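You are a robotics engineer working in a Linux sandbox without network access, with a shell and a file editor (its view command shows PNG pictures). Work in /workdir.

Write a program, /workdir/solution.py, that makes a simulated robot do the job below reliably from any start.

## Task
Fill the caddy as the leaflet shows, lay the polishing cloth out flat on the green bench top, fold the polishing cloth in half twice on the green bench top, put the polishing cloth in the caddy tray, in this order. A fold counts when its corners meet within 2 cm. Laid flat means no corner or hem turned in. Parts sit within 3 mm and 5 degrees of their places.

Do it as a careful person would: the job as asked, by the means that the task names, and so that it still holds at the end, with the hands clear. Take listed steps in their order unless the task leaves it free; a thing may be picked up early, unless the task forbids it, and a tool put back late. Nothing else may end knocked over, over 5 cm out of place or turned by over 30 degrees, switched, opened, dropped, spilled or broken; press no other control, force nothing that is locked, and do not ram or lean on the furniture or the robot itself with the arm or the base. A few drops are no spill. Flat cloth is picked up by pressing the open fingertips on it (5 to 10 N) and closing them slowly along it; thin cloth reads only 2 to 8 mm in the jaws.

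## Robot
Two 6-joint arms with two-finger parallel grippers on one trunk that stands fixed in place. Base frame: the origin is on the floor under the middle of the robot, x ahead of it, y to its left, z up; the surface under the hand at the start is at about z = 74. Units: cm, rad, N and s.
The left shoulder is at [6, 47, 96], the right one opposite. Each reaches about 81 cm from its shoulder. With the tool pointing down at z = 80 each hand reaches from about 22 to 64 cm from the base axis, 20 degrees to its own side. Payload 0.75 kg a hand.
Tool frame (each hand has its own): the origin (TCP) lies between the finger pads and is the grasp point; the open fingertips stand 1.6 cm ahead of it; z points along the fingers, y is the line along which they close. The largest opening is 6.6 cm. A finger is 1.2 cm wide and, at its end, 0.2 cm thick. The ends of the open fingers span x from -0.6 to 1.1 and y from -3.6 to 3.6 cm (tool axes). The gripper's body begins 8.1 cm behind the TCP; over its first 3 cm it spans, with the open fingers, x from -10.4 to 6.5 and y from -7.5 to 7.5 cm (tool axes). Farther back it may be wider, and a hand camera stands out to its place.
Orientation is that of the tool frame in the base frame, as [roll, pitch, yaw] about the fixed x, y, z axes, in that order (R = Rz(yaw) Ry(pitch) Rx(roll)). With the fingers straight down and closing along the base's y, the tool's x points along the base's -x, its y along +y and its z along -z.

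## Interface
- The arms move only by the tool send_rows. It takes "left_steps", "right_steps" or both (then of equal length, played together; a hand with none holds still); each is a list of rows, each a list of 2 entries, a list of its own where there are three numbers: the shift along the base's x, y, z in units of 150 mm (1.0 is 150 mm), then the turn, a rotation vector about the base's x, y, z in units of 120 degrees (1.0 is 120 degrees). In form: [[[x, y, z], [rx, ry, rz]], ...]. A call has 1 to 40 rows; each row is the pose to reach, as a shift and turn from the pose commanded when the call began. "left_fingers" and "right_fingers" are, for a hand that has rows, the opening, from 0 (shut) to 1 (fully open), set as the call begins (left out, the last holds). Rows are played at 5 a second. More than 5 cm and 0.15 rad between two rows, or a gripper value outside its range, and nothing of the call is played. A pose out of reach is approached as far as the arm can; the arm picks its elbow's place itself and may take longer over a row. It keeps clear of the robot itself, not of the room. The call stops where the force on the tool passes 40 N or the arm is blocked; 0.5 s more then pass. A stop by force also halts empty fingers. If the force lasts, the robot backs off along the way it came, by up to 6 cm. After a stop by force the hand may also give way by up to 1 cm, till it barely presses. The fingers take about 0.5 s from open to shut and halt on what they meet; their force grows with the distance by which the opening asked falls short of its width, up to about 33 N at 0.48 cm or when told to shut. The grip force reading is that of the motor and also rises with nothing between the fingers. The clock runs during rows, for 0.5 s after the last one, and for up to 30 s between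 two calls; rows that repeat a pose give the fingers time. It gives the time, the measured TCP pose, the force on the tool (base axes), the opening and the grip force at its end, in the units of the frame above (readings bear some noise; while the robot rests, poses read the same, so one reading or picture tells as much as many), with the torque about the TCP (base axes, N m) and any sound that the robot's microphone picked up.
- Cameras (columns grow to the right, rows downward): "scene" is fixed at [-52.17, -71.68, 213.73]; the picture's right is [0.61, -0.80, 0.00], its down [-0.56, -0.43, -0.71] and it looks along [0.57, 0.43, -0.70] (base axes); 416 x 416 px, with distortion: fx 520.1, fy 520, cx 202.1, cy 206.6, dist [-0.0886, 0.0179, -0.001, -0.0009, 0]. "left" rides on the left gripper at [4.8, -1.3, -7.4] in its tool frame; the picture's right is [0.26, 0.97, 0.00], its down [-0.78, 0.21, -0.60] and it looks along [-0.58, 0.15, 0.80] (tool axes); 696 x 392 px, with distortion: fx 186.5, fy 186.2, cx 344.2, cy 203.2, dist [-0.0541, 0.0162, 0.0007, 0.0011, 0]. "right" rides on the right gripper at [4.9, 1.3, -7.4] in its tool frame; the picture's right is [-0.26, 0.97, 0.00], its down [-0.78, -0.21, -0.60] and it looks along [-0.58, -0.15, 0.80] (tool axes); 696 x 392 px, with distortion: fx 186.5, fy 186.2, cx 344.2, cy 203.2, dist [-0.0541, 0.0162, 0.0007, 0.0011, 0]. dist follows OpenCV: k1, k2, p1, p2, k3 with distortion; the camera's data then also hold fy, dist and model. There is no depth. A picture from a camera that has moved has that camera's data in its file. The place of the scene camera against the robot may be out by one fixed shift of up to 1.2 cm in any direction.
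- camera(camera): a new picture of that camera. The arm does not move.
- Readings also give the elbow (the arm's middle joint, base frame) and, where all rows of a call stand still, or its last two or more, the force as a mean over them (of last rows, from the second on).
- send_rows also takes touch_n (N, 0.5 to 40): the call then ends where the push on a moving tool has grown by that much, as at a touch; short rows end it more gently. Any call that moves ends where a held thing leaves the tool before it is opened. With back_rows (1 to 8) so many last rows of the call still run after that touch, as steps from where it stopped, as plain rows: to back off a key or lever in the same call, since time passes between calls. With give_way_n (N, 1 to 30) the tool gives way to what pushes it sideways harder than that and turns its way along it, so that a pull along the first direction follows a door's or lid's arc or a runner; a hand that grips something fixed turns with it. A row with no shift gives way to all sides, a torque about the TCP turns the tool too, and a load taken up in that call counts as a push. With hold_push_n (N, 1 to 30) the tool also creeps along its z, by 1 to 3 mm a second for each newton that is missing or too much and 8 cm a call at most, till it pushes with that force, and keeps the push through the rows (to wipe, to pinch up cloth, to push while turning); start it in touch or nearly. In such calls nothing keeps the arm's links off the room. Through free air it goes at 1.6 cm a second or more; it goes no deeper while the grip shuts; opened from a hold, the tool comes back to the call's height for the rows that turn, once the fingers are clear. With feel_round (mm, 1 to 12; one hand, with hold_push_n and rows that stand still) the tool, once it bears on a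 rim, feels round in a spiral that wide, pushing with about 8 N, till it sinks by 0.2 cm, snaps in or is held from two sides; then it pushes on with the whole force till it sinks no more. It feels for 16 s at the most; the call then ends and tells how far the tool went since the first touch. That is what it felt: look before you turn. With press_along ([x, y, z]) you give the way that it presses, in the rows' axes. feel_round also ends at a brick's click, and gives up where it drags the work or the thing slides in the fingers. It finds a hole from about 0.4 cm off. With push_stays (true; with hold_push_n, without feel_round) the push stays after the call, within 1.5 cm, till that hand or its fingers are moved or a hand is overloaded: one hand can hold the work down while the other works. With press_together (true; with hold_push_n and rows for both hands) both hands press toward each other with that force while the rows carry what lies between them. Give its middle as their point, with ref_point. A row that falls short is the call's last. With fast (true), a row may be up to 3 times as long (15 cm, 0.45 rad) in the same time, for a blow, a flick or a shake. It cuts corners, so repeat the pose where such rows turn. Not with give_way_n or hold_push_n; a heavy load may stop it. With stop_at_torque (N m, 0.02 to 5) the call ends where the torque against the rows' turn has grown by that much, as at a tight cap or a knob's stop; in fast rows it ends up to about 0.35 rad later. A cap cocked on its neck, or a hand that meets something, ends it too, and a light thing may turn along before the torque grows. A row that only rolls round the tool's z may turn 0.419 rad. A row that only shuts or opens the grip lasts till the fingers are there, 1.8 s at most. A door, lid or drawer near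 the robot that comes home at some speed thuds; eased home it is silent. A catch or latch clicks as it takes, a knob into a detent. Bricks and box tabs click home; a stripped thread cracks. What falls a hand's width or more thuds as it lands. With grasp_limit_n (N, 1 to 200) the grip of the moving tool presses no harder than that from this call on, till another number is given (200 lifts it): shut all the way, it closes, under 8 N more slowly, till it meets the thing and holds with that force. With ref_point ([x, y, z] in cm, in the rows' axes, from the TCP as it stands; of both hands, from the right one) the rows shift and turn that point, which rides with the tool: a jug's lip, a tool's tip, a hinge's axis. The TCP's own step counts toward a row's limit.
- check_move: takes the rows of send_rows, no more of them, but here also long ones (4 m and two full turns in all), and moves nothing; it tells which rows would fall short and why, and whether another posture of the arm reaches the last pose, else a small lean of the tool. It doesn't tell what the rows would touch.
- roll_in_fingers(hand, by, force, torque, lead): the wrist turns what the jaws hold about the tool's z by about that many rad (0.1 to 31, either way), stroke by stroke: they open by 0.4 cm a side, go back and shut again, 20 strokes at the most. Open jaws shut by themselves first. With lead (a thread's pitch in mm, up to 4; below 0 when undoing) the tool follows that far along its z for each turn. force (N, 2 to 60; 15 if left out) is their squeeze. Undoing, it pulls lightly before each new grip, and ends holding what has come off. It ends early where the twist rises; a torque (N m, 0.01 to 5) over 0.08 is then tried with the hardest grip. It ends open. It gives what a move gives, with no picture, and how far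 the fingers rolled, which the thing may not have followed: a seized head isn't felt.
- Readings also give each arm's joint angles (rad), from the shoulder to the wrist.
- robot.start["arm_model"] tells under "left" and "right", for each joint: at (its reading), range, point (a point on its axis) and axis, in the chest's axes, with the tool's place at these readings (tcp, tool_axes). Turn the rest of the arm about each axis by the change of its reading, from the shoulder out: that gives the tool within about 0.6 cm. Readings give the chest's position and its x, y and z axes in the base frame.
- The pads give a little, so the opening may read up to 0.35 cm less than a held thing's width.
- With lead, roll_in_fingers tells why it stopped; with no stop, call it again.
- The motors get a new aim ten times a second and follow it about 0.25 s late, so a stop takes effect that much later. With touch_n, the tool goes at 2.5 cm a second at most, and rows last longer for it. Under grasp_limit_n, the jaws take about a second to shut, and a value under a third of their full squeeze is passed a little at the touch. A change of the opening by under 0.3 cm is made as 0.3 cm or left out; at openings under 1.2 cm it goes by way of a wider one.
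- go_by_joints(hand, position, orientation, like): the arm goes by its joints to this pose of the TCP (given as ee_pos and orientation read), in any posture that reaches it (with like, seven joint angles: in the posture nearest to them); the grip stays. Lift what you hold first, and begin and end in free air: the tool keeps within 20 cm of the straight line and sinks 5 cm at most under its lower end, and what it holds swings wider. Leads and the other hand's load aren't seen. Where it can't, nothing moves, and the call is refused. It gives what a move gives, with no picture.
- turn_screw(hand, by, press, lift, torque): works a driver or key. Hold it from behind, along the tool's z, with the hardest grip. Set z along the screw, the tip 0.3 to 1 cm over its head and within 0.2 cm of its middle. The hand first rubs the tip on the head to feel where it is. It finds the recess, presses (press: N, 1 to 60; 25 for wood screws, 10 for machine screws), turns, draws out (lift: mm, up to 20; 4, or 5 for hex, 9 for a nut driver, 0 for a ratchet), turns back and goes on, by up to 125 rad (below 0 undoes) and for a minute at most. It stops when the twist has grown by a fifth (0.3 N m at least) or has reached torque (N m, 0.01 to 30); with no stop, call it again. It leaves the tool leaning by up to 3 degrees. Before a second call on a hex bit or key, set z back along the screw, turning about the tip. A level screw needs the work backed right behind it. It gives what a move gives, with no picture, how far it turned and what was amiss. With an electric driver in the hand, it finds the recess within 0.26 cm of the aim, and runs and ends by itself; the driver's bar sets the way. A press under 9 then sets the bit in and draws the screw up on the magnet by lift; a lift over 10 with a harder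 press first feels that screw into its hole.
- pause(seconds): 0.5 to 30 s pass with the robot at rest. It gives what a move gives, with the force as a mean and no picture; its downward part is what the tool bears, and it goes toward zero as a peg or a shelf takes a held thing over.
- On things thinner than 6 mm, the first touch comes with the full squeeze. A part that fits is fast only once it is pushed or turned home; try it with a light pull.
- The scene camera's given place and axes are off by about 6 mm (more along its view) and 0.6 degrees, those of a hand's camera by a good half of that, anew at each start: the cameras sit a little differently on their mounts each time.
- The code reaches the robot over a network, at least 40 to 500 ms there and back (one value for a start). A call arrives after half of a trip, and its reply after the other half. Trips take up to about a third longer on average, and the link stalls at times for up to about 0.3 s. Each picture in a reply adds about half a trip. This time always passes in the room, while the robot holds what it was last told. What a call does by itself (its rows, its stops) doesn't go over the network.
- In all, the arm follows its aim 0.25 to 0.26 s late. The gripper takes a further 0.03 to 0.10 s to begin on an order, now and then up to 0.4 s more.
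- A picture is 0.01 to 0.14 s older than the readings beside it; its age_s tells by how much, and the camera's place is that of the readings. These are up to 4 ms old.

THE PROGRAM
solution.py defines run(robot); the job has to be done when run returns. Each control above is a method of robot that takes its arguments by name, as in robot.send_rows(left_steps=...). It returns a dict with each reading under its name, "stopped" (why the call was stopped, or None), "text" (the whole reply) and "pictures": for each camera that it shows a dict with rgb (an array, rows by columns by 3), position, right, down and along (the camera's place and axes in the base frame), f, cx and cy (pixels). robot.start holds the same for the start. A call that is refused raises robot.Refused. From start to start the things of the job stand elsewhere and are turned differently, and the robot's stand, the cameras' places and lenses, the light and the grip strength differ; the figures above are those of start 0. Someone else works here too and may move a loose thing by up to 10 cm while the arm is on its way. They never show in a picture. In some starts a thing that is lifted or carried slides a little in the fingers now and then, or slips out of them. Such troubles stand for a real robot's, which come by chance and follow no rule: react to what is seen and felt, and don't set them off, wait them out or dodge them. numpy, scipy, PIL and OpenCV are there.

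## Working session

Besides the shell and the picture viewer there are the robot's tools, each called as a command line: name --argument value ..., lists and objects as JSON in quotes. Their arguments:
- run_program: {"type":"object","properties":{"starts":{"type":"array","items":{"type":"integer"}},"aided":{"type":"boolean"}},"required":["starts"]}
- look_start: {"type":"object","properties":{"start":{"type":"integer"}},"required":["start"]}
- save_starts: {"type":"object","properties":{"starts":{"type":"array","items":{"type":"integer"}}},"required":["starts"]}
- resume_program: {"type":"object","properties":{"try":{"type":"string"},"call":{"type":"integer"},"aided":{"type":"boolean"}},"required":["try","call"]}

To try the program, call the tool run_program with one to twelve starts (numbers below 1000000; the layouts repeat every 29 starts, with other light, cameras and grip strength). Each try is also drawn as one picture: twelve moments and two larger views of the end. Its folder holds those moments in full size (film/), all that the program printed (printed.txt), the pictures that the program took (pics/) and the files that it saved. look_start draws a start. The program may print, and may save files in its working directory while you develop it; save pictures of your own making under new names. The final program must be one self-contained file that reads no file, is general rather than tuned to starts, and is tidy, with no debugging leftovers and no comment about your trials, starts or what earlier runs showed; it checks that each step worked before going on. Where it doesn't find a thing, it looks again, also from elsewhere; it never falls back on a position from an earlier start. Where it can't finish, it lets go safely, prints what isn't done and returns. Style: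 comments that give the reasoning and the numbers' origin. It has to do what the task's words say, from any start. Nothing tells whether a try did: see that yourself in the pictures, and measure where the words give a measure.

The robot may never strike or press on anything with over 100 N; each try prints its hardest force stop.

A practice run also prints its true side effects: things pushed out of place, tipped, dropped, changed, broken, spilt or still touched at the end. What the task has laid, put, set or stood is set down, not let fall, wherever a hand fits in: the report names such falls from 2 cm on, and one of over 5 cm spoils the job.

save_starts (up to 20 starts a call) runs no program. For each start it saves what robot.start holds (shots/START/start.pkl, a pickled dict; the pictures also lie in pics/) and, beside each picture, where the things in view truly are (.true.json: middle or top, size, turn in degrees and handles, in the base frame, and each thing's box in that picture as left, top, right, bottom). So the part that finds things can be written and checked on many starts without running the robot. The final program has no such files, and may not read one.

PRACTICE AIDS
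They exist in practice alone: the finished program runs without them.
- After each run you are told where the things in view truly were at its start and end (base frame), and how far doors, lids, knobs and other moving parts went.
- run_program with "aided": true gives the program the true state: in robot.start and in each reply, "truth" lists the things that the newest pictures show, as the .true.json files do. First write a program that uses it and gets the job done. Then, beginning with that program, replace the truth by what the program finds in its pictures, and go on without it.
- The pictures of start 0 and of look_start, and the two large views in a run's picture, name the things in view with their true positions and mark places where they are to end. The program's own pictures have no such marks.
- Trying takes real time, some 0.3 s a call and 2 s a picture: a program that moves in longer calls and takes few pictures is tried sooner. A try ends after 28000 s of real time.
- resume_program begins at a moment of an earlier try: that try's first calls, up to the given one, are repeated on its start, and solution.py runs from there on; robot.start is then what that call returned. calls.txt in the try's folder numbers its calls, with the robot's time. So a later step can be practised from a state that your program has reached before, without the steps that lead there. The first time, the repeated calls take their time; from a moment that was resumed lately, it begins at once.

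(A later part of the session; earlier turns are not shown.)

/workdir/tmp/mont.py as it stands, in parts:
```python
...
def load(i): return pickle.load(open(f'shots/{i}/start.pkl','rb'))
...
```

View /workdir/tmp/m0.png

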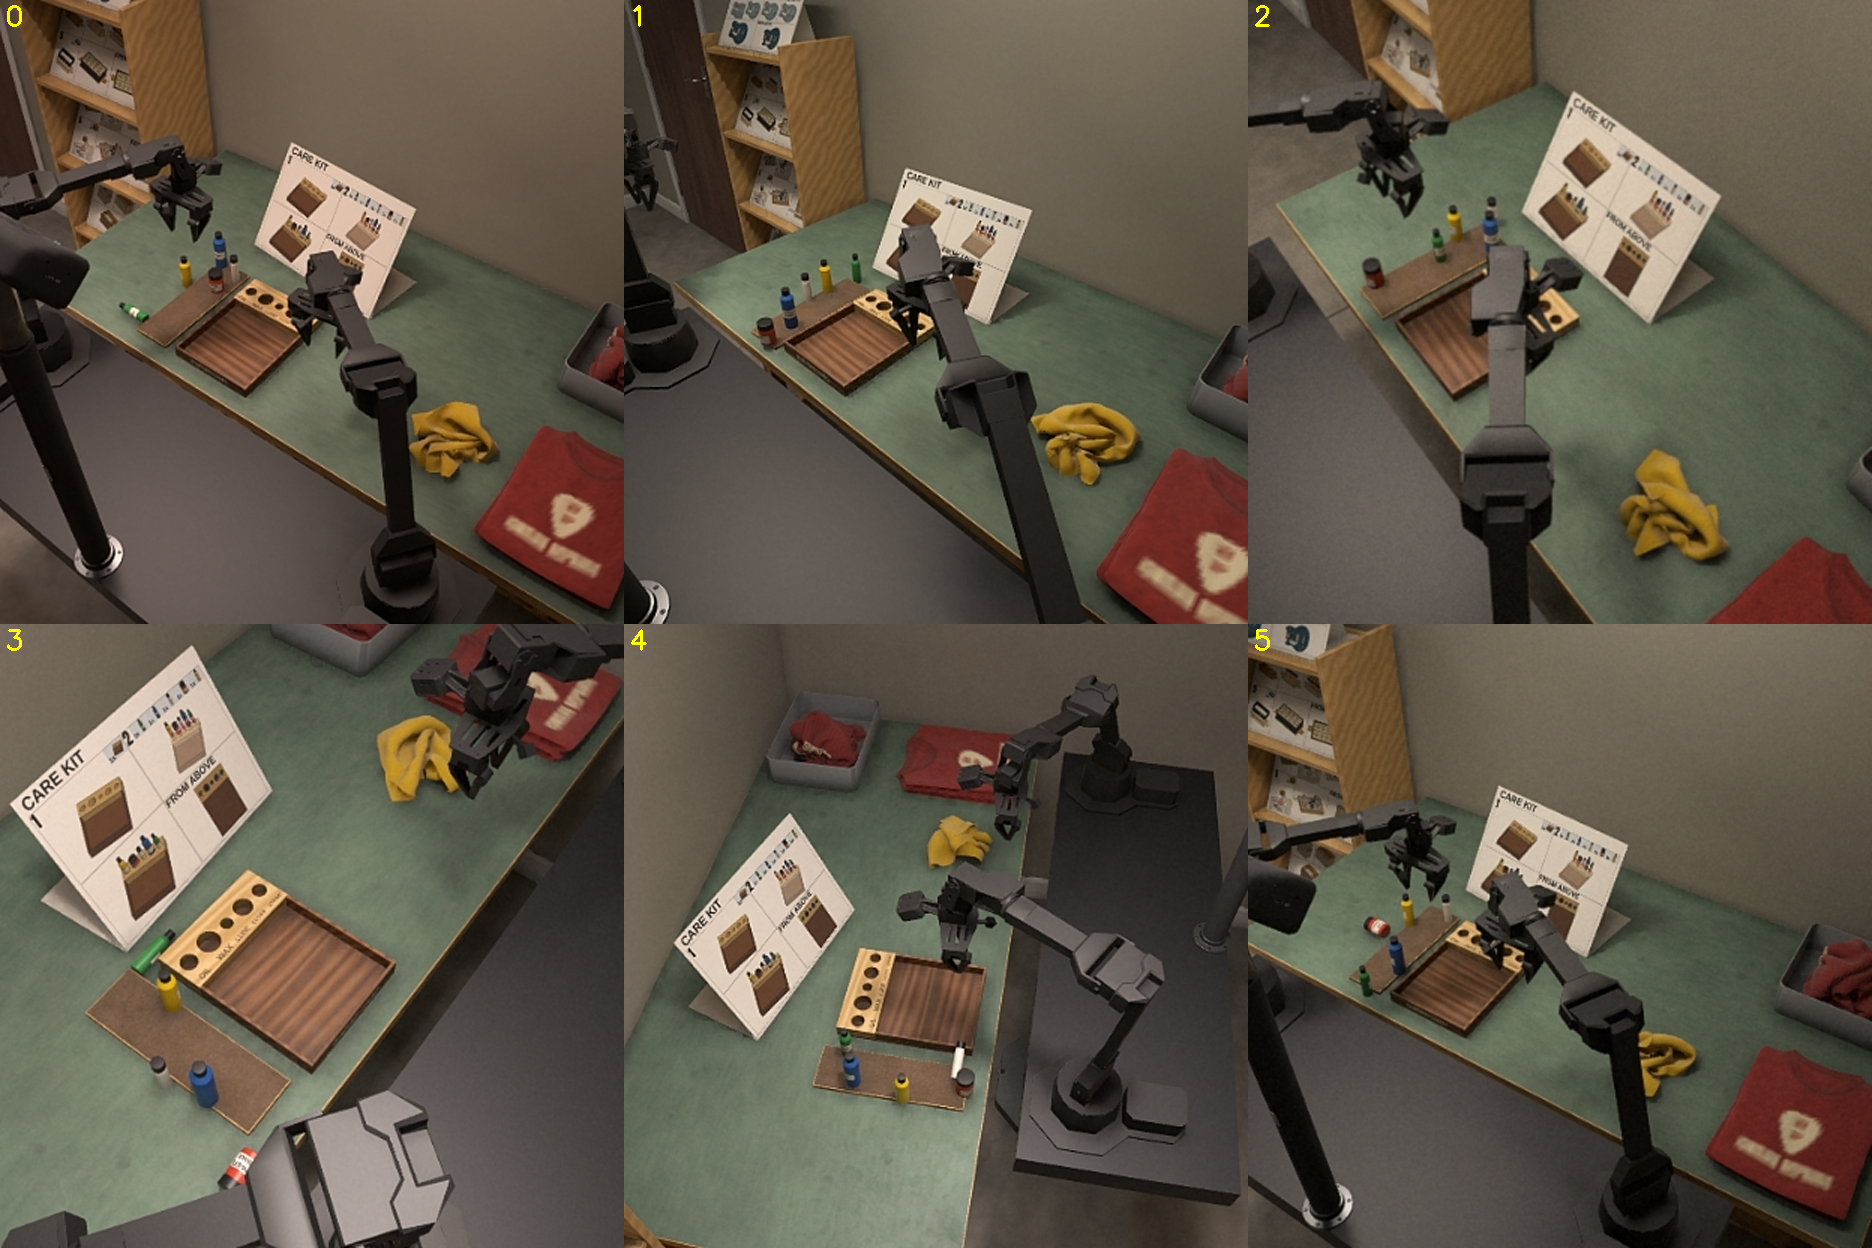

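View /workdir/tmp/m6.png

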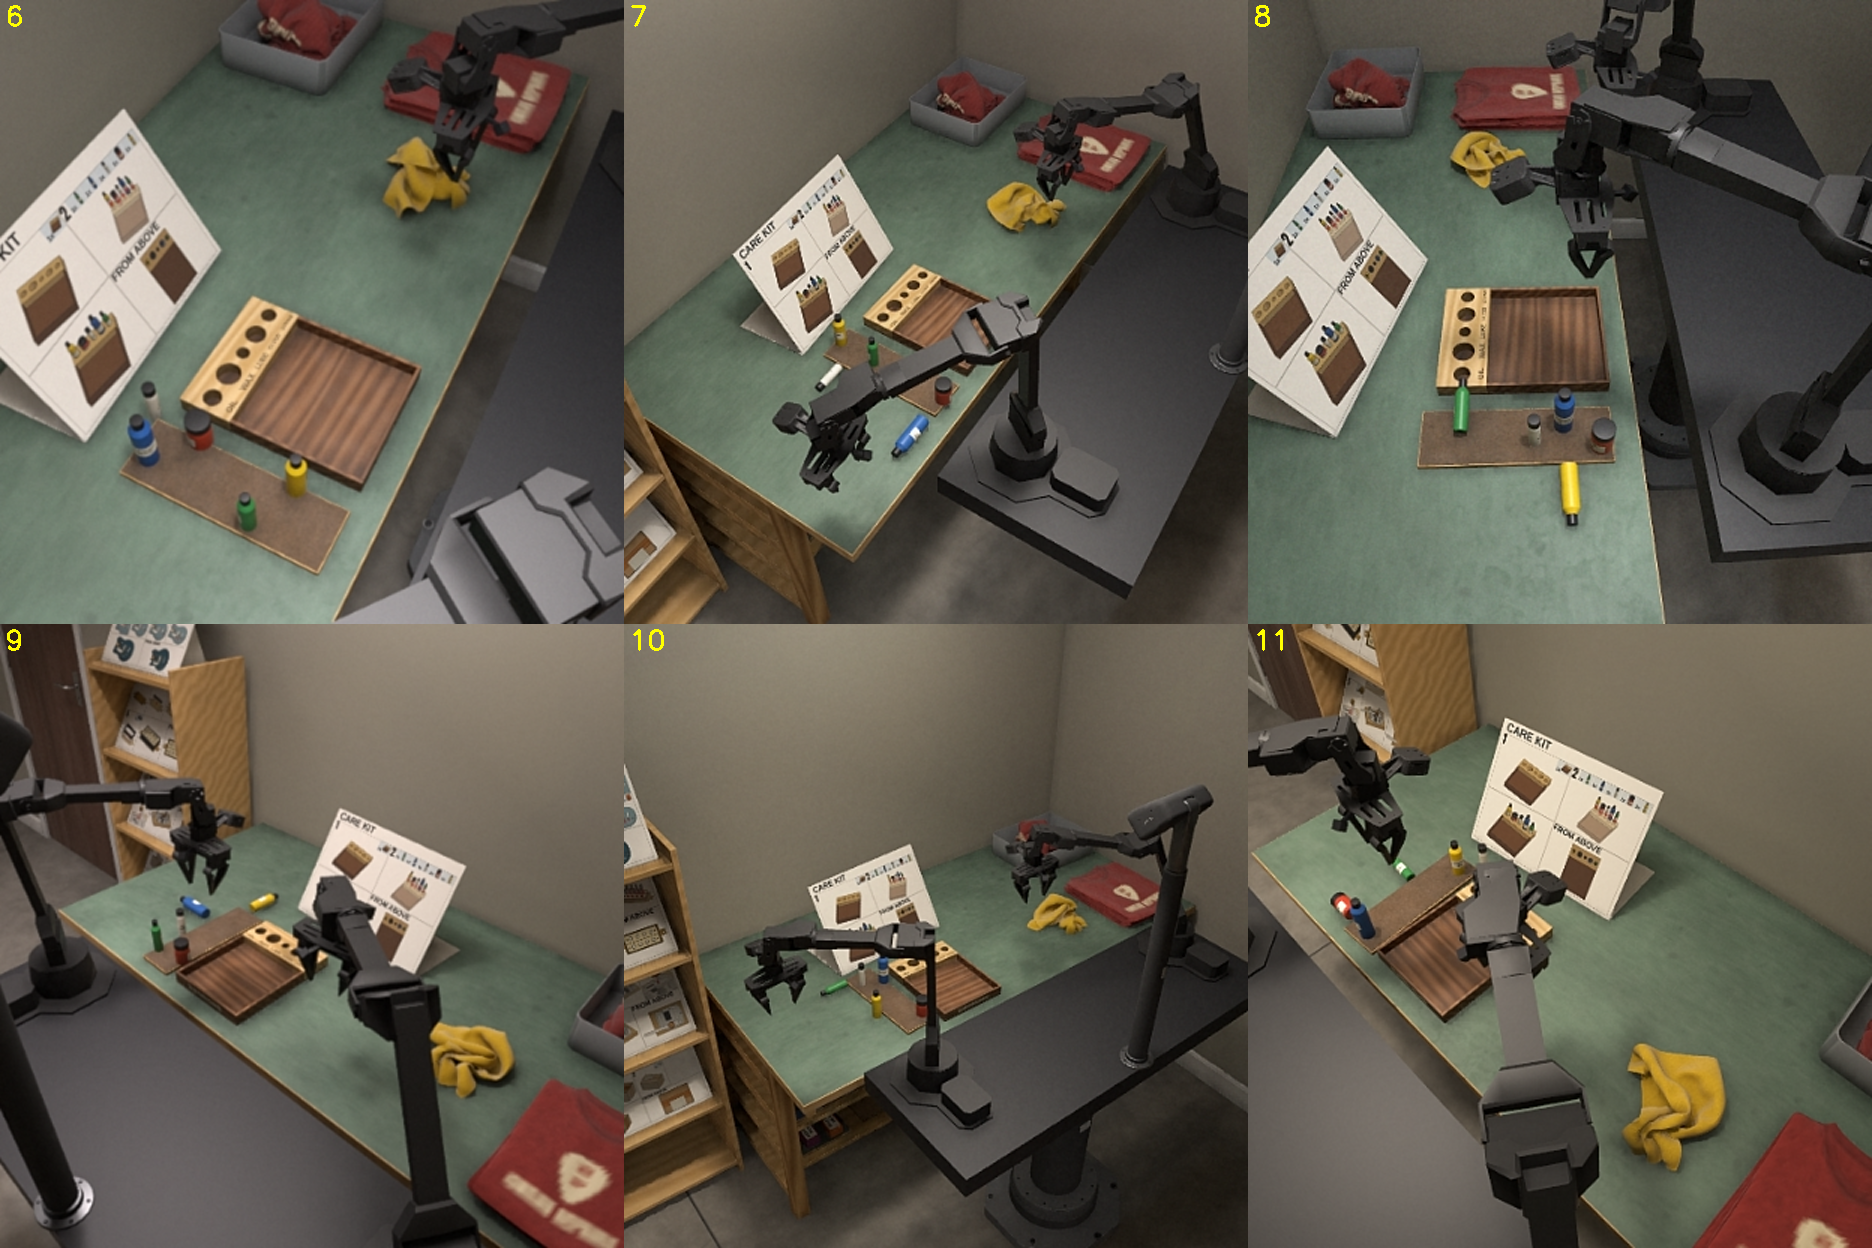

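```bash
cd /workdir; python3 - <<'E'
import json,pickle
short={'lemon oil bottle':'oil','paste wax jar':'wax','nut lubricant stick':'lub','lacquer gloss bottle':'glo','string cleaner bottle':'str'}
for i in range(29):
    d={}
    for j in (i,i+29):
      if j<40:
       for c in ['scene','left','right']:
        for t in json.load(open(f'/workdir/shots/{j}/pics/000_{c}.true.json'))['things']:
            d.setdefault(t['name'],t)
    c=d['care caddy']
    s=f"{i:2d} caddy {c['centre'][:2]} {c['yaw']} "
    b=d.get('brown work board')
    if b: s+=f"board {b['centre'][0]},{b['centre'][1]-c['centre'][1]:.1f},{b['yaw']} "
    l=d.get('caddy leaflet')
    if l: s+=f"leaf {l['centre'][0]},{l['centre'][1]-c['centre'][1]:.1f},{l['yaw']} "
    s+='cloth '+str(d['polishing cloth']['centre'][:2])+'\n     '
    for n,k in short.items():
        t=d.get(n)
        if t: s+=f"{k}({t['centre'][0]:.0f},{t['centre'][1]-c['centre'][1]:.0f},f{t['foot_top_z'][0]:.1f}"+(f" T{t['tilt']} y{t['yaw']:.0f}" if t['tilt'] else '')+') '
    print(s)
print(set(d))
E
```

```text
 0 caddy [44.3, 19.0] -90.0 board 45.3,19.5,-90.0 leaf 79.3,0.3,-97.0 cloth [46.2, -36.1]
     oil(49,26,f74.0) wax(52,18,f75.2) lub(58,16,f75.2) glo(60,23,f75.2) str(33,29,f73.6 T90 y2) 
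 1 caddy [44.3, 29.0] -90.0 board 43.7,18.4,-88.0 leaf 78.8,2.7,-89.0 cloth [52.0, -25.7]
     oil(52,23,f75.2) wax(28,16,f75.2) lub(45,23,f75.2) glo(36,17,f75.2) str(61,21,f74.0) 
 2 caddy [44.3, 19.0] -90.0 board 44.1,19.5,-90.0 leaf 79.4,1.9,-88.0 cloth [46.0, -33.5]
     oil(52,24,f75.2) wax(32,23,f75.2) lub(62,23,f74.0) glo(57,16,f75.2) str(46,21,f75.2) 
 3 caddy [44.3, 19.0] -90.0 board 46.9,19.0,-89.0 leaf 76.8,-7.9,-86.0 cloth [50.5, -34.6]
     oil(53,15,f75.2) wax(28,29,f73.6 T90 y2) lub(45,25,f74.0) glo(39,23,f75.2) str(62,10,f73.6 T90 y2) 
 4 caddy [44.3, 24.0] -90.0 board 45.2,19.5,-89.0 leaf 79.2,-6.9,-107.0 cloth [42.6, -28.1]
     oil(42,24,f75.2) wax(30,20,f75.2) lub(32,14,f75.0 T73 y3) glo(53,22,f75.2) str(56,16,f75.2) 
 5 caddy [44.3, 19.0] -90.0 board 45.3,19.5,-90.0 cloth [45.0, -30.4]
     oil(52,24,f75.2) wax(46,30,f73.8 T90 y0) lub(59,16,f75.2) glo(37,15,f75.2) str(28,17,f74.0) 
 6 caddy [44.3, 19.0] -90.0 board 45.3,19.5,-90.0 cloth [45.3, -33.8]
     oil(38,15,f75.2) wax(54,15,f75.2) lub(62,14,f74.0) glo(59,21,f75.2) str(41,23,f75.2) 
 7 caddy [44.3, 19.0] -90.0 cloth [45.9, -29.5]
     oil(60,19,f75.2) wax(30,20,f75.2) lub(56,29,f73.6 T90 y0) glo(31,33,f73.7 T90 y180) str(49,20,f75.2) 
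 8 caddy [44.3, 19.0] -90.0 board 45.5,19.5,-90.0 leaf 79.4,-3.9,-106.0 cloth [52.8, -35.8]
     oil(37,30,f73.8 T90 y-179) wax(32,22,f75.2) lub(42,21,f75.2) glo(38,18,f75.2) str(55,15,f74.7 T79 y5) 
 9 caddy [44.3, 29.0] -90.0 board 44.8,19.3,-91.0 cloth [55.7, -24.7]
     oil(67,20,f73.5 T90 y-91) wax(35,15,f75.2) lub(42,26,f74.0) glo(52,32,f73.7 T90 y-1) str(33,23,f75.2) 
10 caddy [44.3, 14.0] -90.0 cloth [47.9, -40.8]
     oil(44,25,f74.0) wax(35,15,f75.2) lub(58,22,f75.2) glo(55,15,f75.2) str(61,30,f73.8 T90 y-179) 
11 caddy [44.3, 19.0] -90.0 board 44.4,18.4,-87.0 cloth [46.0, -33.7]
     oil(57,17,f75.2) wax(32,27,f73.7 T90 y-179) lub(62,14,f74.0) glo(31,17,f75.2) str(48,28,f73.6 T90 y-4) 
12 caddy [44.3, 19.0] -90.0 board 45.3,19.5,-90.0 cloth [55.8, -34.1]
     oil(60,24,f75.2) wax(31,22,f75.2) lub(43,26,f74.0) glo(58,15,f75.2) str(38,21,f75.2) 
13 caddy [44.3, 19.0] -90.0 board 45.3,19.5,-90.0 cloth [51.3, -33.2]
     oil(48,20,f75.2) wax(35,18,f75.2) lub(47,26,f74.0) glo(34,32,f73.4 T90 y1) str(40,24,f75.2) 
14 caddy [44.3, 19.0] -90.0 cloth [44.8, -34.4]
     oil(52,12,f74.9 T69 y3) wax(32,31,f73.3 T90 y3) lub(62,14,f74.0) glo(34,16,f75.2) str(63,19,f74.0) 
15 caddy [44.3, 19.0] -90.0 board 45.3,19.5,-90.0 leaf 77.5,-4.2,-85.0 cloth [49.7, -32.3]
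     oil(31,15,f74.7 T80 y-176) wax(53,17,f75.2) lub(63,21,f74.0) glo(30,22,f75.2) str(55,23,f75.2) 
16 caddy [44.3, 29.0] -90.0 board 45.3,19.5,-90.0 leaf 77.4,6.7,-84.0 cloth [49.0, -20.6]
     oil(66,16,f73.5 T49 y133) wax(34,22,f75.2) lub(57,13,f75.0 T72 y66) glo(46,26,f74.0) str(26,16,f73.7 T90 y-177) 
17 caddy [44.3, 19.0] -90.0 board 45.3,19.5,-90.0 leaf 77.4,-6.2,-96.0 cloth [45.3, -31.5]
     oil(59,16,f75.2) wax(30,31,f73.8 T90 y180) lub(34,15,f75.2) glo(57,21,f75.2) str(59,30,f73.6 T90 y1) 
18 caddy [44.3, 19.0] -90.0 board 45.9,19.4,-94.0 leaf 78.0,6.5,-92.0 cloth [43.0, -33.9]
     oil(50,24,f75.2) wax(52,16,f75.2) lub(37,30,f73.6 T90 y-3) glo(57,32,f73.3 T90 y176) str(66,18,f73.5 T70 y118) 
19 caddy [44.3, 19.0] -90.0 board 45.3,19.5,-90.0 leaf 79.0,-5.3,-75.0 cloth [47.5, -31.8]
     oil(51,22,f75.2) wax(57,30,f73.7 T90 y177) lub(44,21,f75.2) glo(31,18,f75.2) str(30,24,f75.2) 
20 caddy [44.3, 14.0] -90.0 board 45.3,19.2,-90.0 cloth [51.7, -36.5]
     oil(66,22,f73.4 T90 y-90) wax(53,15,f75.2) lub(48,25,f74.0) glo(61,16,f75.2) str(37,16,f75.2) 
21 caddy [44.3, 19.0] -90.0 board 48.0,18.9,-87.0 cloth [47.1, -34.0]
     oil(55,13,f75.0 T71 y-173) wax(27,17,f73.3 T90 y-86) lub(56,19,f75.2) glo(41,32,f73.3 T90 y4) str(60,10,f73.6 T90 y179) 
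22 caddy [44.3, 19.0] -90.0 board 44.9,18.8,-88.0 cloth [53.5, -37.5]
     oil(60,17,f75.2) wax(48,28,f73.3 T90 y-178) lub(56,23,f75.2) glo(40,25,f74.0) str(38,15,f75.2) 
23 caddy [44.3, 19.0] -90.0 board 45.3,19.5,-90.0 cloth [48.3, -35.7]
     oil(41,20,f75.2) wax(26,29,f73.3 T90 y35) lub(37,23,f75.2) glo(51,24,f75.2) str(33,13,f74.7 T72 y171) 
24 caddy [44.3, 19.0] -90.0 board 45.3,19.5,-90.0 cloth [51.1, -32.6]
     oil(51,14,f74.7 T79 y7) wax(36,15,f75.2) lub(57,16,f75.2) glo(38,26,f74.0) str(51,24,f75.2) 
25 caddy [44.3, 19.0] -90.0 board 45.3,19.5,-90.0 cloth [47.3, -30.8]
     oil(30,24,f75.2) wax(52,13,f74.0 T37 y103) lub(58,29,f73.6 T90 y0) glo(38,33,f73.4 T90 y179) str(37,16,f75.2) 
26 caddy [44.3, 19.0] -90.0 cloth [43.9, -33.4]
     oil(47,20,f75.2) wax(32,23,f75.2) lub(67,20,f73.6 T90 y-90) glo(57,22,f75.2) str(46,30,f73.6 T90 y3) 
27 caddy [44.3, 14.0] -90.0 board 45.3,19.5,-90.0 cloth [52.5, -41.5]
     oil(55,22,f75.2) wax(45,30,f73.2 T90 y-2) lub(65,18,f73.6 T46 y40) glo(39,32,f73.3 T90 y179) str(55,15,f75.2) 
28 caddy [44.3, 19.0] -90.0 board 45.2,19.3,-91.0 cloth [53.0, -34.0]
     oil(61,22,f75.2) wax(32,22,f75.2) lub(56,15,f75.2) glo(39,22,f75.2) str(48,29,f73.7 T90 y-179) 
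{'paste wax jar', 'polishing cloth', 'nut lubricant stick', 'lacquer gloss bottle', 'brown work board', 'care caddy', 'green bench top', 'string cleaner bottle', 'caddy tray', 'lemon oil bottle'}
```

```bash
cd /workdir; cat > solution.py <<'E'
import numpy as np, time, pickle
from scipy.spatial.transform import Rotation as Rot
DOWN=np.diag([-1.,1.,-1.])
def R_of(r,h): return Rot.from_euler('xyz',r[h+'_orientation']).as_matrix()
def tool(yaw=0,tilt=0):
    return Rot.from_euler('z',yaw,degrees=True).as_matrix()@Rot.from_euler('y',-tilt,degrees=True).as_matrix()@DOWN
def run(robot):
    s=robot.start
    cmd={h:(np.array(s[h+'_ee_pos']),R_of(s,h)) for h in('left','right')}
    log=[]
    def go(h,p,R,**k):
        p0,R0=cmd[h]; d=np.array(p)-p0; rv=Rot.from_matrix(R@R0.T).as_rotvec()
        n=int(max(2,np.linalg.norm(d)/3+1,np.linalg.norm(rv)/0.12+1))
        rows=[[list(d*(i+1)/n/15),list(rv*(i+1)/n/np.radians(120))] for i in range(n)]
        t=time.time()
        r=robot.send_rows(**{h+'_steps':rows},**k)
        cmd[h]=(np.array(p,float),R)
        print('go',h,p,'real',round(time.time()-t,2),'->',r[h+'_ee_pos'],'rot err',np.degrees(Rot.from_matrix(R_of(r,h)@R.T).as_rotvec()).round(1),r[h+'_force'],r['stopped'],list(r['pictures']))
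        return r
    def cam(c):
        t=time.time(); r=robot.camera(camera=c); print('cam',c,round(time.time()-t,2),r.get('time_s')); return r
    r=go('left',[50,20,98],tool(0,45)); print(r['text']); print(r.keys())
    r=cam('left'); print(r['text']); print(r.keys())
    go('left',[60,19,92],tool(0,30)); cam('left')
    go('left',[48,19,92],tool(0,-20)); cam('left')
    go('left',[52,19,88],tool(0,0)); cam('left')
    go('left',[45,40,95],tool(0,-25)); cam('left')
    go('right',[40,-36,100],tool(0,-25)); cam('right')
    go('right',[42,-36,86],tool(0,-25)); cam('right')
    cam('scene')
    print(robot.check_move(right_steps=[[[3,0,0],[0,0,0]]])['text'])
    print(robot.pause(seconds=0.5)['text'])
    print([a for a in dir(robot) if not a.startswith('_')])
E
```

```text
(no output)
```

run_program --starts '[0]' --aided true

```text
start 0: the program ran to its end; ended at 16 s after 17 calls; force stops 0; side effects: none; picture: runs/003_start0/film.png
truly, at the start (base frame, cm): lemon oil bottle middle [49.4, 45.1, 78.7], turned -179.0 degrees; paste wax jar middle [52.0, 36.8, 78.2], turned -92.0 degrees; nut lubricant stick middle [57.6, 35.3, 79.2], turned -158.0 degrees; lacquer gloss bottle middle [59.7, 42.1, 80.7], turned -89.0 degrees; string cleaner bottle middle [32.9, 48.2, 75.2], turned 2.0 degrees; polishing cloth middle [46.2, -36.1, 75.9], its own corners [[39.7, -31.5, 74.1], [37.3, -40.2, 75.9], [53.5, -36.1, 74.1], [47.8, -24.8, 74.1]], 24% lying open; green bench top top [64.8, -1.5, 74.0], turned 90.0 degrees; caddy tray top [40.3, 19.0, 74.6], turned -90.0 degrees; brown work board middle [45.3, 38.5, 74.6], turned -90.0 degrees; care caddy middle [44.3, 19.0, 75.6], turned -90.0 degrees
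truly, at the end (base frame, cm): lemon oil bottle middle [49.4, 45.1, 78.7], turned -179.0 degrees; paste wax jar middle [52.0, 36.8, 78.2], turned -92.0 degrees; nut lubricant stick middle [57.6, 35.3, 79.2], turned -158.0 degrees; lacquer gloss bottle middle [59.7, 42.1, 80.7], turned -89.0 degrees; string cleaner bottle middle [32.9, 48.2, 75.2], turned 2.0 degrees; polishing cloth middle [46.2, -36.1, 75.9], its own corners [[39.7, -31.5, 74.1], [37.3, -40.2, 75.9], [53.5, -36.1, 74.1], [47.8, -24.8, 74.1]], 24% lying open; green bench top top [64.8, -1.5, 74.0], turned 90.0 degrees; caddy tray top [40.3, 19.0, 74.6], turned -90.0 degrees; brown work board middle [45.3, 38.5, 74.6], turned -90.0 degrees; care caddy middle [44.3, 19.0, 75.6], turned -90.0 degrees; folded red t-shirt middle [46.2, -64.4, 76.9], turned -89.0 degrees; folded red t-shirt middle [47.9, -63.9, 74.9], turned -91.0 degrees; caddy leaflet middle [79.3, 19.2, 87.3], turned -97.0 degrees
0.935, 0.422, 0.0, 1.204, 0.003, 1.531, 0.93]
right_elbow: [16.5, -32.69, 120.91]
left joints allow a turn about the tool's z of: [4.189, -1.745]
chest position: [0.01, -0.02, 95.99]
chest axes: [[1.0, 0.0, 0.0], [0.0, 1.0, 0.0], [0.0, 0.0, 1.0]]
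dict_keys(['stopped', 'text', 'time_s', 'left_ee_pos', 'left_orientation', 'left_force', 'left_wrist_torque', 'left_gripper_width', 'left_grip_force', 'left_joint angles', 'left_elbow', 'right_ee_pos', 'right_orientation', 'right_force', 'right_wrist_torque', 'right_gripper_width', 'right_grip_force', 'right_joint angles', 'right_elbow', "left joints allow a turn about the tool's z of", 'chest position', 'chest axes', 'truth', 'pictures'])
cam left 2.1 None
taken
dict_keys(['stopped', 'text', 'taken', 'truth', 'pictures'])
go left [60, 19, 92] real 1.73 -> [59.63, 19.28, 91.65] rot err [ 0.1  0.2 -0.3] [-8.6, 5.4, -0.8] None []
cam left 1.38 None
go left [48, 19, 92] real 2.87 -> [47.89, 19.06, 91.89] rot err [ 0.  -0.4 -0.2] [-11.5, 6.5, -2.1] None []
cam left 1.68 None
go left [52, 19, 88] real 1.83 -> [51.67, 19.26, 86.48] rot err [0.8 1.5 0. ] [13.2, -7.2, -2.2] None []
cam left 1.35 None
go left [45, 40, 95] real 3.51 -> [45.26, 39.92, 94.22] rot err [-0.   0.6  0.2] [8.9, -0.8, -1.4] None []
cam left 1.31 None
go right [40, -36, 100] real 2.67 -> [39.75, -36.06, 100.41] rot err [ 0.5 -0.  -0.9] [-6.0, -1.4, -1.9] None []
cam right 1.61 None
go right [42, -36, 86] real 2.17 -> [41.96, -35.86, 86.88] rot err [ 0.8 -0.2 -0.4] [0.1, 0.1, 2.9] None []
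cam right 1.29 None
cam scene 0.92 None
right hand would fall short: row 1 (row 1: the arm is stretched; short by 30.5 cm and 0.0 rad; no clear posture reaches the last pose from here)
time_s: 16.2
left_ee_pos: [45.15, 39.94, 94.27]
left_orientation: [-3.14, -0.449, -3.138]
left_force: [8.4, -1.9, -1.1]
left_mean force: [7.53, -1.54, -1.1]
left_wrist_torque: [0.04, -0.05, 0.03]
left_gripper_width: 6.59
left_grip_force: 0.1
left_joint angles: [0.145, 0.487, 0.0, 1.335, 0.068, 1.765, 0.147]
left_elbow: [25.1, 44.2, 119.72]
right_ee_pos: [41.94, -35.9, 86.76]
right_orientation: [3.126, -0.433, 3.14]
right_force: [0.2, 0.0, 3.0]
right_mean force: [0.13, 0.51, 2.71]
right_wrist_torque: [0.01, 0.21, 0.0]
right_gripper_width: 6.59
right_grip_force: 0.0
right_joint angles: [0.237, 0.494, 0.0, 1.588, 0.115, 1.48, 0.206]
right_elbow: [24.9, -42.41, 119.6]
chest position: [0.01, -0.02, 95.99]
chest axes: [[1.0, 0.0, 0.0], [0.0, 1.0, 0.0], [0.0, 0.0, 1.0]]
['Refused', 'start']
```

```bash
cd /workdir; ls
```

```text
pics
runs
shots
solution.py
start0
tmp
```

```bash
cd /workdir; ls -R runs | head -70; head -c 1500 runs/003_start0/printed.txt; cat runs/003_start0/calls.txt | cut -c1-200 | head -20; cat runs/003_start0/pics/*left.json | head -c 700
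```

```text
runs:
003_start0

runs/003_start0:
calls.txt
film
film.png
pics
printed.txt
solution.py

runs/003_start0/film:
00_0s.png
01_0s.png
02_6s.png
03_6s.png
04_6s.png
05_13s.png
06_13s.png
07_15s.png
08_15s.png
09_15s.png
10_16s.png
11_16s.png

runs/003_start0/pics:
000_left.json
000_left.png
000_right.json
000_right.png
000_scene.json
000_scene.png
002_left.json
002_left.png
004_left.json
004_left.png
007_left.json
007_left.png
009_left.json
009_left.png
011_left.json
011_left.png
014_right.json
014_right.png
016_right.json
016_right.png
017_scene.json
017_scene.png
go left [50, 20, 98] real 2.41 -> [49.83, 20.07, 98.3] rot err [-0.3 -0.1  0.1] [0.9, -0.1, 3.0] None []
time_s: 2.0
left_ee_pos: [49.83, 20.07, 98.3]
left_orientation: [-3.133, 0.787, -3.133]
left_force: [0.9, -0.1, 3.0]
left_wrist_torque: [0.09, 0.11, 0.14]
left_gripper_width: 6.59
left_grip_force: 0.1
left_joint angles: [0.737, 0.22, 0.0, 1.745, -0.812, 0.71, 1.248]
left_elbow: [15.19, 38.69, 123.99]
right_ee_pos: [34.01, -8.83, 99.28]
right_orientation: [-3.131, -0.012, -3.138]
right_force: [-1.2, -0.8, 0.1]
right_wrist_torque: [0.12, -0.15, -0.03]
right_gripper_width: 6.59
right_grip_force: 0.1
right_joint angles: [0.935, 0.422, 0.0, 1.204, 0.003, 1.531, 0.93]
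right_elbow: [16.5, -32.69, 120.91]
left joints allow a turn about the tool's z of: [4.189, -1.745]
chest position: [0.01, -0.02, 95.99]
chest axes: [[1.0, 0.0, 0.0], [0.0, 1.0, 0.0], [0.0, 0.0, 1.0]]
dict_keys(['stopped', 'text', 'time_s', 'left_ee_pos', 'left_orientation', 'left_force', 'left_wrist_torque', 'left_gripper_width', 'left_grip_force', 'left_joint angles', 'left_elbow', 'right_ee_pos', 'right_orientation', 'right_force', 'right_wrist_torque', 'right_gripper_width', 'right_grip_force', 'right_joint angles', 'right_elbow', "left joints allow a turn about the tool's z of", 'chest position', 'chest axes', 'truth', 'pictures'])
cam left 2.1 None
taken
dict_keys(['stopped', 'text', 'taken', 'truth', 'pictures'])
go left [60, 19, 92] real 1.73 -> [59.63, 19.28, 91.65] rot err [ 0.1  0.2 -0.3] [-8.6, 5.4, -0.1 2.0 s send_rows
2 2.1 s camera
3 3.6 s send_rows
4 3.7 s camera
5 6.0 s send_rows
6 6.1 s camera
7 7.5 s send_rows
8 7.6 s camera
9 10.1 s send_rows
10 10.2 s camera
11 12.8 s send_rows
12 12.9 s camera
13 14.7 s send_rows
14 14.8 s camera
15 14.9 s camera
16 15.1 s check_move
17 16.2 s pause
{"position": [32.56, 27.9, 115.18], "right": [-0.2546, 0.9669, 0.0115], "down": [0.7826, 0.199, 0.5897], "along": [0.568, 0.1591, -0.8075], "f": 186.5, "cx": 344.2, "cy": 203.2, "fy": 186.2, "dist": [-0.0541, 0.0162, 0.0007, 0.0011, 0], "model": "radial", "age_s": 0.017}{"position": [41.27, 18.66, 100.09], "right": [-0.1787, 0.9664, -0.1846], "down": [0.1214, 0.2079, 0.9706], "along": [0.9764, 0.151, -0.1545], "f": 186.5, "cx": 344.2, "cy": 203.2, "fy": 186.2, "dist": [-0.0541, 0.0162, 0.0007, 0.0011, 0], "model": "radial", "age_s": 0.046}{"position": [51.82, 17.85, 95.72], "right": [-0.2202, 0.9672, -0.127], "down": [0.3769, 0.2045, 0.9034], "along": [0.8998, 0.151, -0.4095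], "f": 186.5, "c
```

```bash
cd /workdir; cat > tmp/grid.py <<'E'
#!/usr/bin/env python3
"""grid.py out cols scale files... : tile pictures with their names"""
import sys, cv2, numpy as np, os
out,cols,sc=sys.argv[1],int(sys.argv[2]),float(sys.argv[3])
ims=[]
for f in sys.argv[4:]:
    crop=None
    if '@' in f: f,c=f.split('@'); crop=[int(v) for v in c.split(',')]
    im=cv2.imread(f)
    if crop: im=im[crop[1]:crop[3],crop[0]:crop[2]]
    im=cv2.resize(im,None,fx=sc,fy=sc,interpolation=cv2.INTER_CUBIC if sc>1 else cv2.INTER_AREA)
    cv2.putText(im,os.path.basename(f)[:-4],(3,14),0,0.5,(0,255,255),1); ims.append(im)
H=max(i.shape[0] for i in ims); W=max(i.shape[1] for i in ims)
rows=(len(ims)+cols-1)//cols
G=np.zeros((rows*H,cols*W,3),np.uint8)
for k,i in enumerate(ims): G[k//cols*H:k//cols*H+i.shape[0],k%cols*W:k%cols*W+i.shape[1]]=i
cv2.imwrite(out,G)
E
chmod +x tmp/grid.py; P=runs/003_start0/pics; tmp/grid.py tmp/v.png 2 1.3 $P/002_left.png $P/004_left.png $P/007_left.png $P/009_left.png $P/011_left.png $P/016_right.png
```

```text
(no output)
```

View /workdir/tmp/v.png

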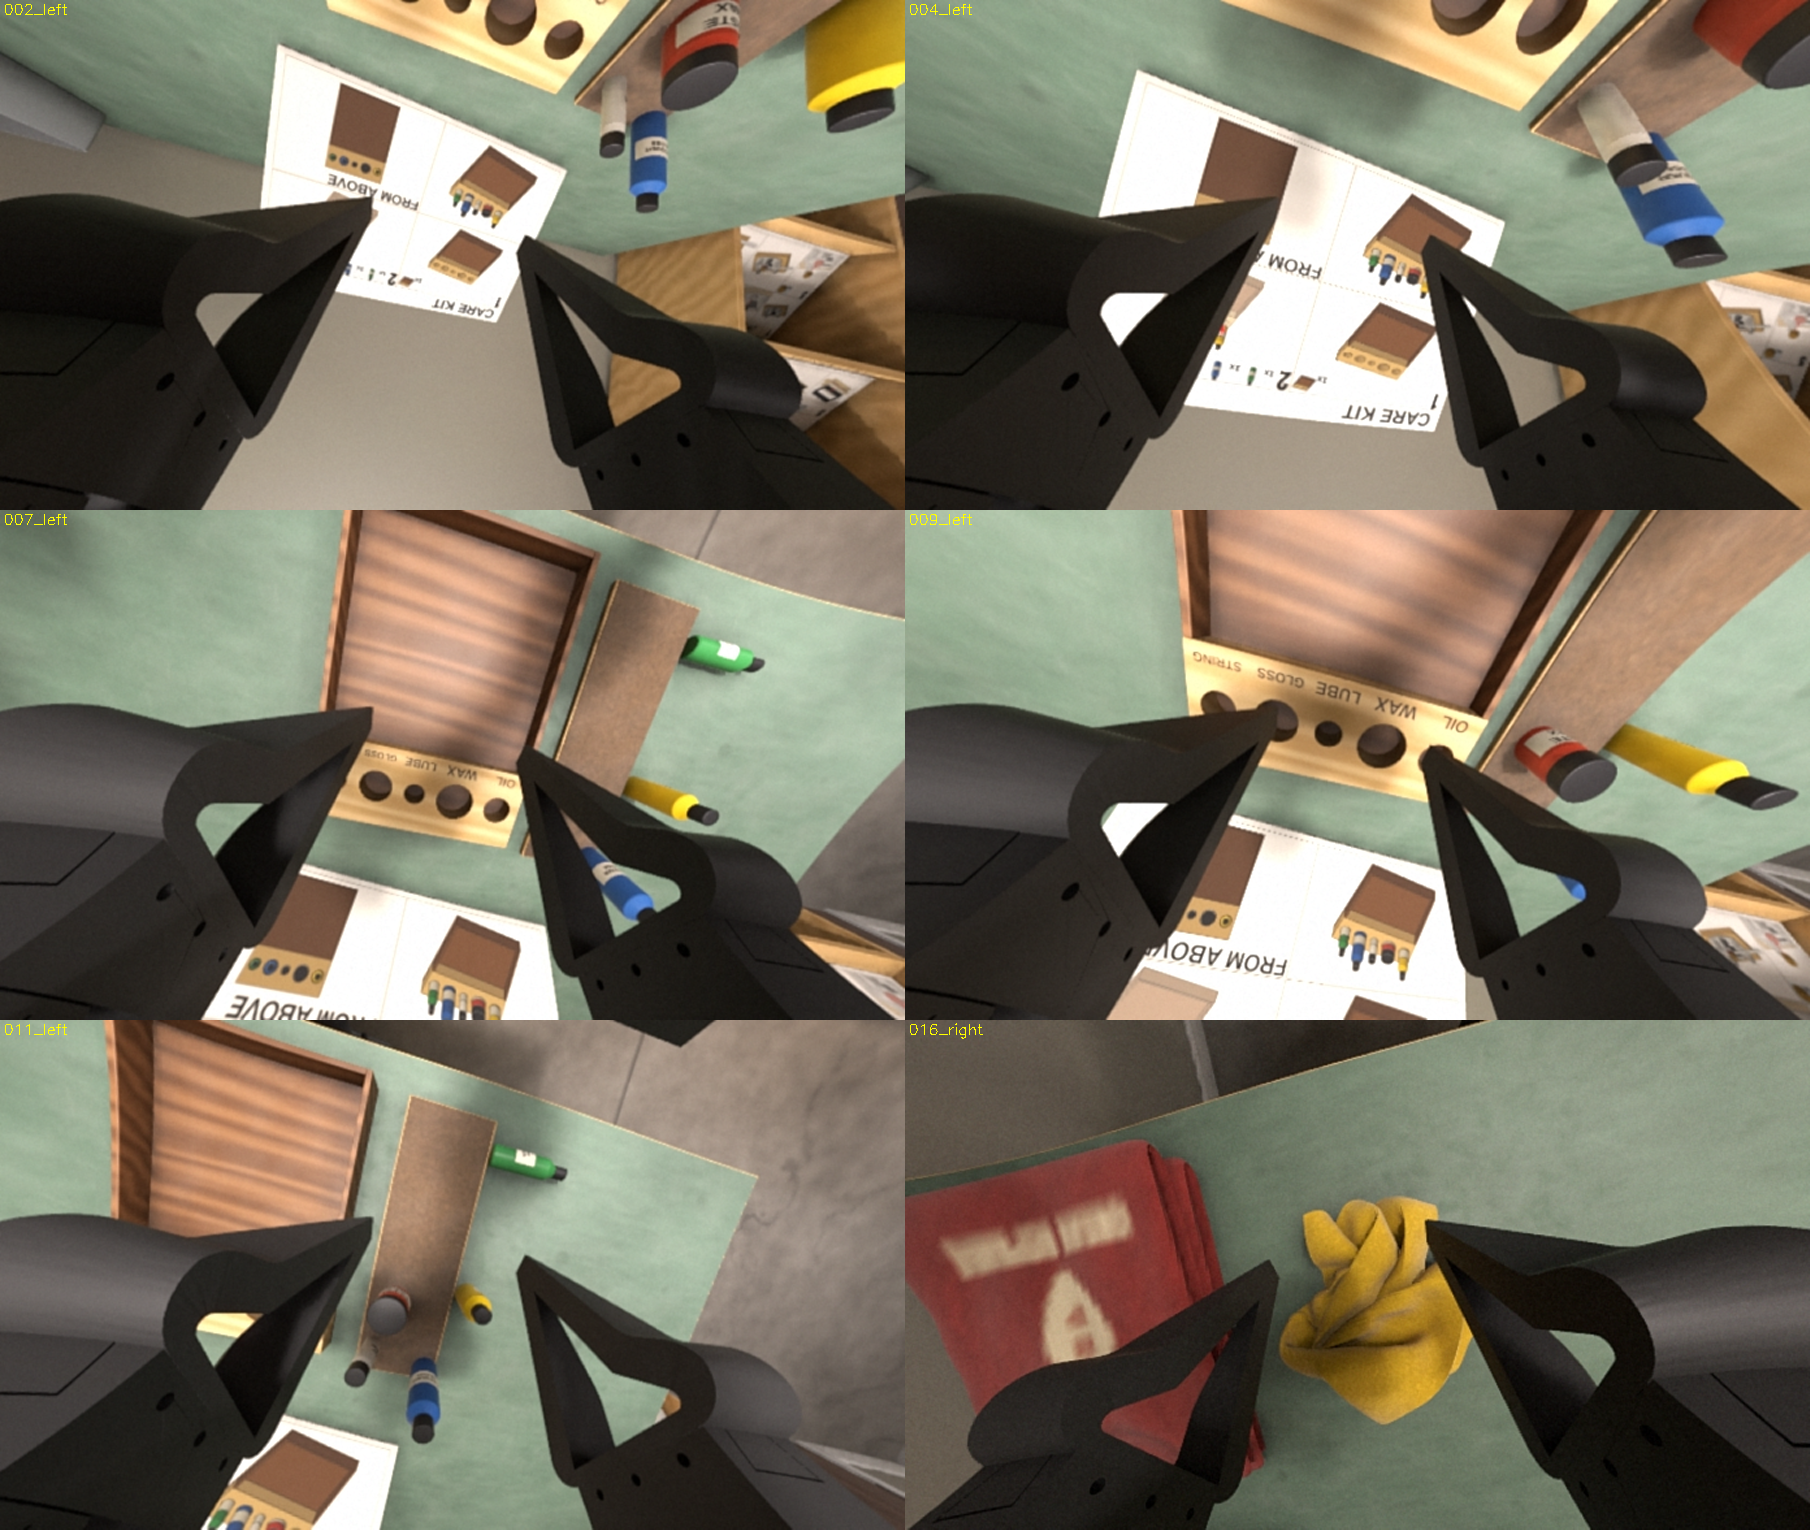

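```bash
cd /workdir; mkdir -p src
cat > src/kin.py <<'E'
import numpy as np
from scipy.spatial.transform import Rotation as Rot
SIDE={'left':1.0,'right':-1.0}
def Rx(a): c,s=np.cos(a),np.sin(a); return np.array([[1,0,0],[0,c,-s],[0,s,c]])
def Ry(a): c,s=np.cos(a),np.sin(a); return np.array([[c,0,s],[0,1,0],[-s,0,c]])
def Rz(a): c,s=np.cos(a),np.sin(a); return np.array([[c,-s,0],[s,c,0],[0,0,1]])
TOOL=np.array([[0,0,1],[0,1,0],[-1,0,0.]])
UP=np.array([5.955,0,30.]); FORE=30.; HAND=20.
def fk(h,q,full=False):
    m=-SIDE[h]; sh=np.array([6,47*SIDE[h],96.])
    R0=Rz(m*q[0]); R1=R0@Ry(q[1]); el=sh+R1@UP
    R2=R1@Ry(q[2]-np.pi/2); wr=el+R2[:,0]*FORE
    R3=R2@Rx(m*q[3]); R4=R3@Ry(q[4]); R5=R4@Rx(m*q[5])
    p=wr+R5[:,0]*HAND
    if full: return p,R5@TOOL,[sh,sh,el,wr,wr,wr],[m*R0[:,2],R1[:,1],R2[:,1],m*R3[:,0],R4[:,1],m*R5[:,0]]
    return p,R5@TOOL
def ik(h,p,R,like=None):
    m=-SIDE[h]; sh=np.array([6,47*SIDE[h],96.])
    w=p-R[:,2]*HAND-sh; az=np.arctan2(w[1],w[0]); r=np.hypot(w[0],w[1]); d=np.hypot(r,w[2]); L=np.linalg.norm(UP); b=np.arctan2(UP[0],UP[2])
    c=(L*L+d*d-FORE**2)/(2*L*d)
    if abs(c)>1: return None
    e1=np.arctan2(w[2],r)+np.arccos(c); q1=np.pi/2-b-e1
    e2=np.arctan2(w[2]-L*np.sin(e1),r-L*np.cos(e1)); q2=np.pi/2-e2-q1
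    M=(Rz(az)@Ry(-e2)).T@R@TOOL.T
    q4=np.arccos(np.clip(M[0,0],-1,1)); q3=np.arctan2(M[1,0],-M[2,0]); q5=np.arctan2(M[0,1],M[0,2])
    wrap=lambda a:(a+np.pi)%(2*np.pi)-np.pi
    A=np.array([m*az,q1,q2,m*q3,q4,m*q5]); B=np.array([m*az,q1,q2,wrap(m*q3+np.pi),-q4,wrap(m*q5+np.pi)])
    if like is None: return A
    return A if np.abs(A-like).sum()<=np.abs(B-like).sum() else B
DOWN=np.diag([-1.,1.,-1.])
def R_of(r,h): return Rot.from_euler('xyz',r[h+'_orientation']).as_matrix()
def q_of(r,h): return np.delete(np.array(r[h+'_joint angles']),2)
def tool(yaw=0,tilt=0,roll=0): return Rz(np.radians(yaw))@Ry(-np.radians(tilt))@DOWN@Rz(np.radians(roll))
E
python3 - <<'E'
import sys,pickle; sys.path.insert(0,'/workdir/src')
from kin import *
for i in [0,1,3,15,29]:
    s=pickle.load(open(f'/workdir/shots/{i}/start.pkl','rb'))
    for h in SIDE:
        q=q_of(s,h); p,R=fk(h,q)
        P=s['pictures'][h]; Rr=R_of(s,h)
        print(i,h,(p-s[h+'_ee_pos']).round(2),np.degrees(Rot.from_matrix(R@Rr.T).as_rotvec()).round(2),(ik(h,np.array(s[h+'_ee_pos']),Rr,q)-q).round(3), 'cam',(Rr.T@(P['position']-s[h+'_ee_pos'])).round(2),(Rr.T@P['along']).round(3),P['f'],P['cx'],P['cy'],P['dist'])
E
```

```text
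0 left [ 0.03 -0.04 -0.04] [-0.02 -0.02 -0.13] [-0.    -0.001  0.    -0.     0.001  0.002] cam [ 4.78 -1.41 -7.43] [-0.577  0.153  0.803] 186.5 344.2 203.2 [-0.0541  0.0162  0.0007  0.0011  0.    ]
0 right [ 0.06 -0.03  0.01] [0.02 0.05 0.07] [ 0.002 -0.001  0.001 -0.001 -0.001  0.003] cam [ 4.97  1.29 -7.45] [-0.577 -0.152  0.803] 186.5 344.2 203.2 [-0.0541  0.0162  0.0007  0.0011  0.    ]
1 left [-0.03 -0.01 -0.02] [ 0.01  0.12 -0.1 ] [-0.     0.    -0.001  0.002 -0.     0.001] cam [ 4.91 -1.29 -7.44] [-0.577  0.152  0.802] 186.5 344.2 203.2 [-0.0541  0.0162  0.0007  0.0011  0.    ]
1 right [ 0.03 -0.02 -0.05] [-0.04  0.07 -0.04] [ 0.001 -0.001  0.    -0.001 -0.     0.   ] cam [ 4.79  1.34 -7.45] [-0.577 -0.153  0.802] 186.5 344.2 203.2 [-0.0541  0.0162  0.0007  0.0011  0.    ]
3 left [-0.    0.04 -0.  ] [0.02 0.06 0.01] [ 0.    -0.001  0.002  0.001 -0.001 -0.   ] cam [ 4.94 -1.23 -7.48] [-0.578  0.153  0.802] 186.5 344.2 203.2 [-0.0541  0.0162  0.0007  0.0011  0.    ]
3 right [ 0.04 -0.   -0.06] [-0.13  0.11 -0.06] [ 0.001 -0.003  0.003 -0.001 -0.003 -0.   ] cam [ 4.74  1.37 -7.42] [-0.579 -0.154  0.801] 186.5 344.2 203.2 [-0.0541  0.0162  0.0007  0.0011  0.    ]
15 left [-0.02  0.01 -0.03] [ 0.07  0.15 -0.08] [ 0.    -0.001  0.001  0.    -0.003  0.001] cam [ 4.82 -1.19 -7.45] [-0.576  0.153  0.803] 186.5 344.2 203.2 [-0.0541  0.0162  0.0007  0.0011  0.    ]
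15 right [ 0.02 -0.04 -0.12] [-0.11  0.09 -0.04] [ 0.001 -0.001 -0.002 -0.     0.001  0.   ] cam [ 4.75  1.21 -7.39] [-0.576 -0.154  0.803] 186.5 344.2 203.2 [-0.0541  0.0162  0.0007  0.0011  0.    ]
29 left [ 0.02  0.   -0.03] [ 0.05  0.09 -0.04] [ 0.    -0.002  0.002  0.    -0.001  0.001] cam [ 4.86 -1.21 -7.43] [-0.576  0.153  0.803] 186.5 344.2 203.2 [-0.0541  0.0162  0.0007  0.0011  0.    ]
29 right [-0.03 -0.04 -0.06] [-0.05  0.1  -0.  ] [ 0.     0.002 -0.006 -0.001  0.002 -0.   ] cam [ 4.78  1.19 -7.42] [-0.577 -0.152  0.803] 186.5 344.2 203.2 [-0.0541  0.0162  0.0007  0.0011  0.    ]
```

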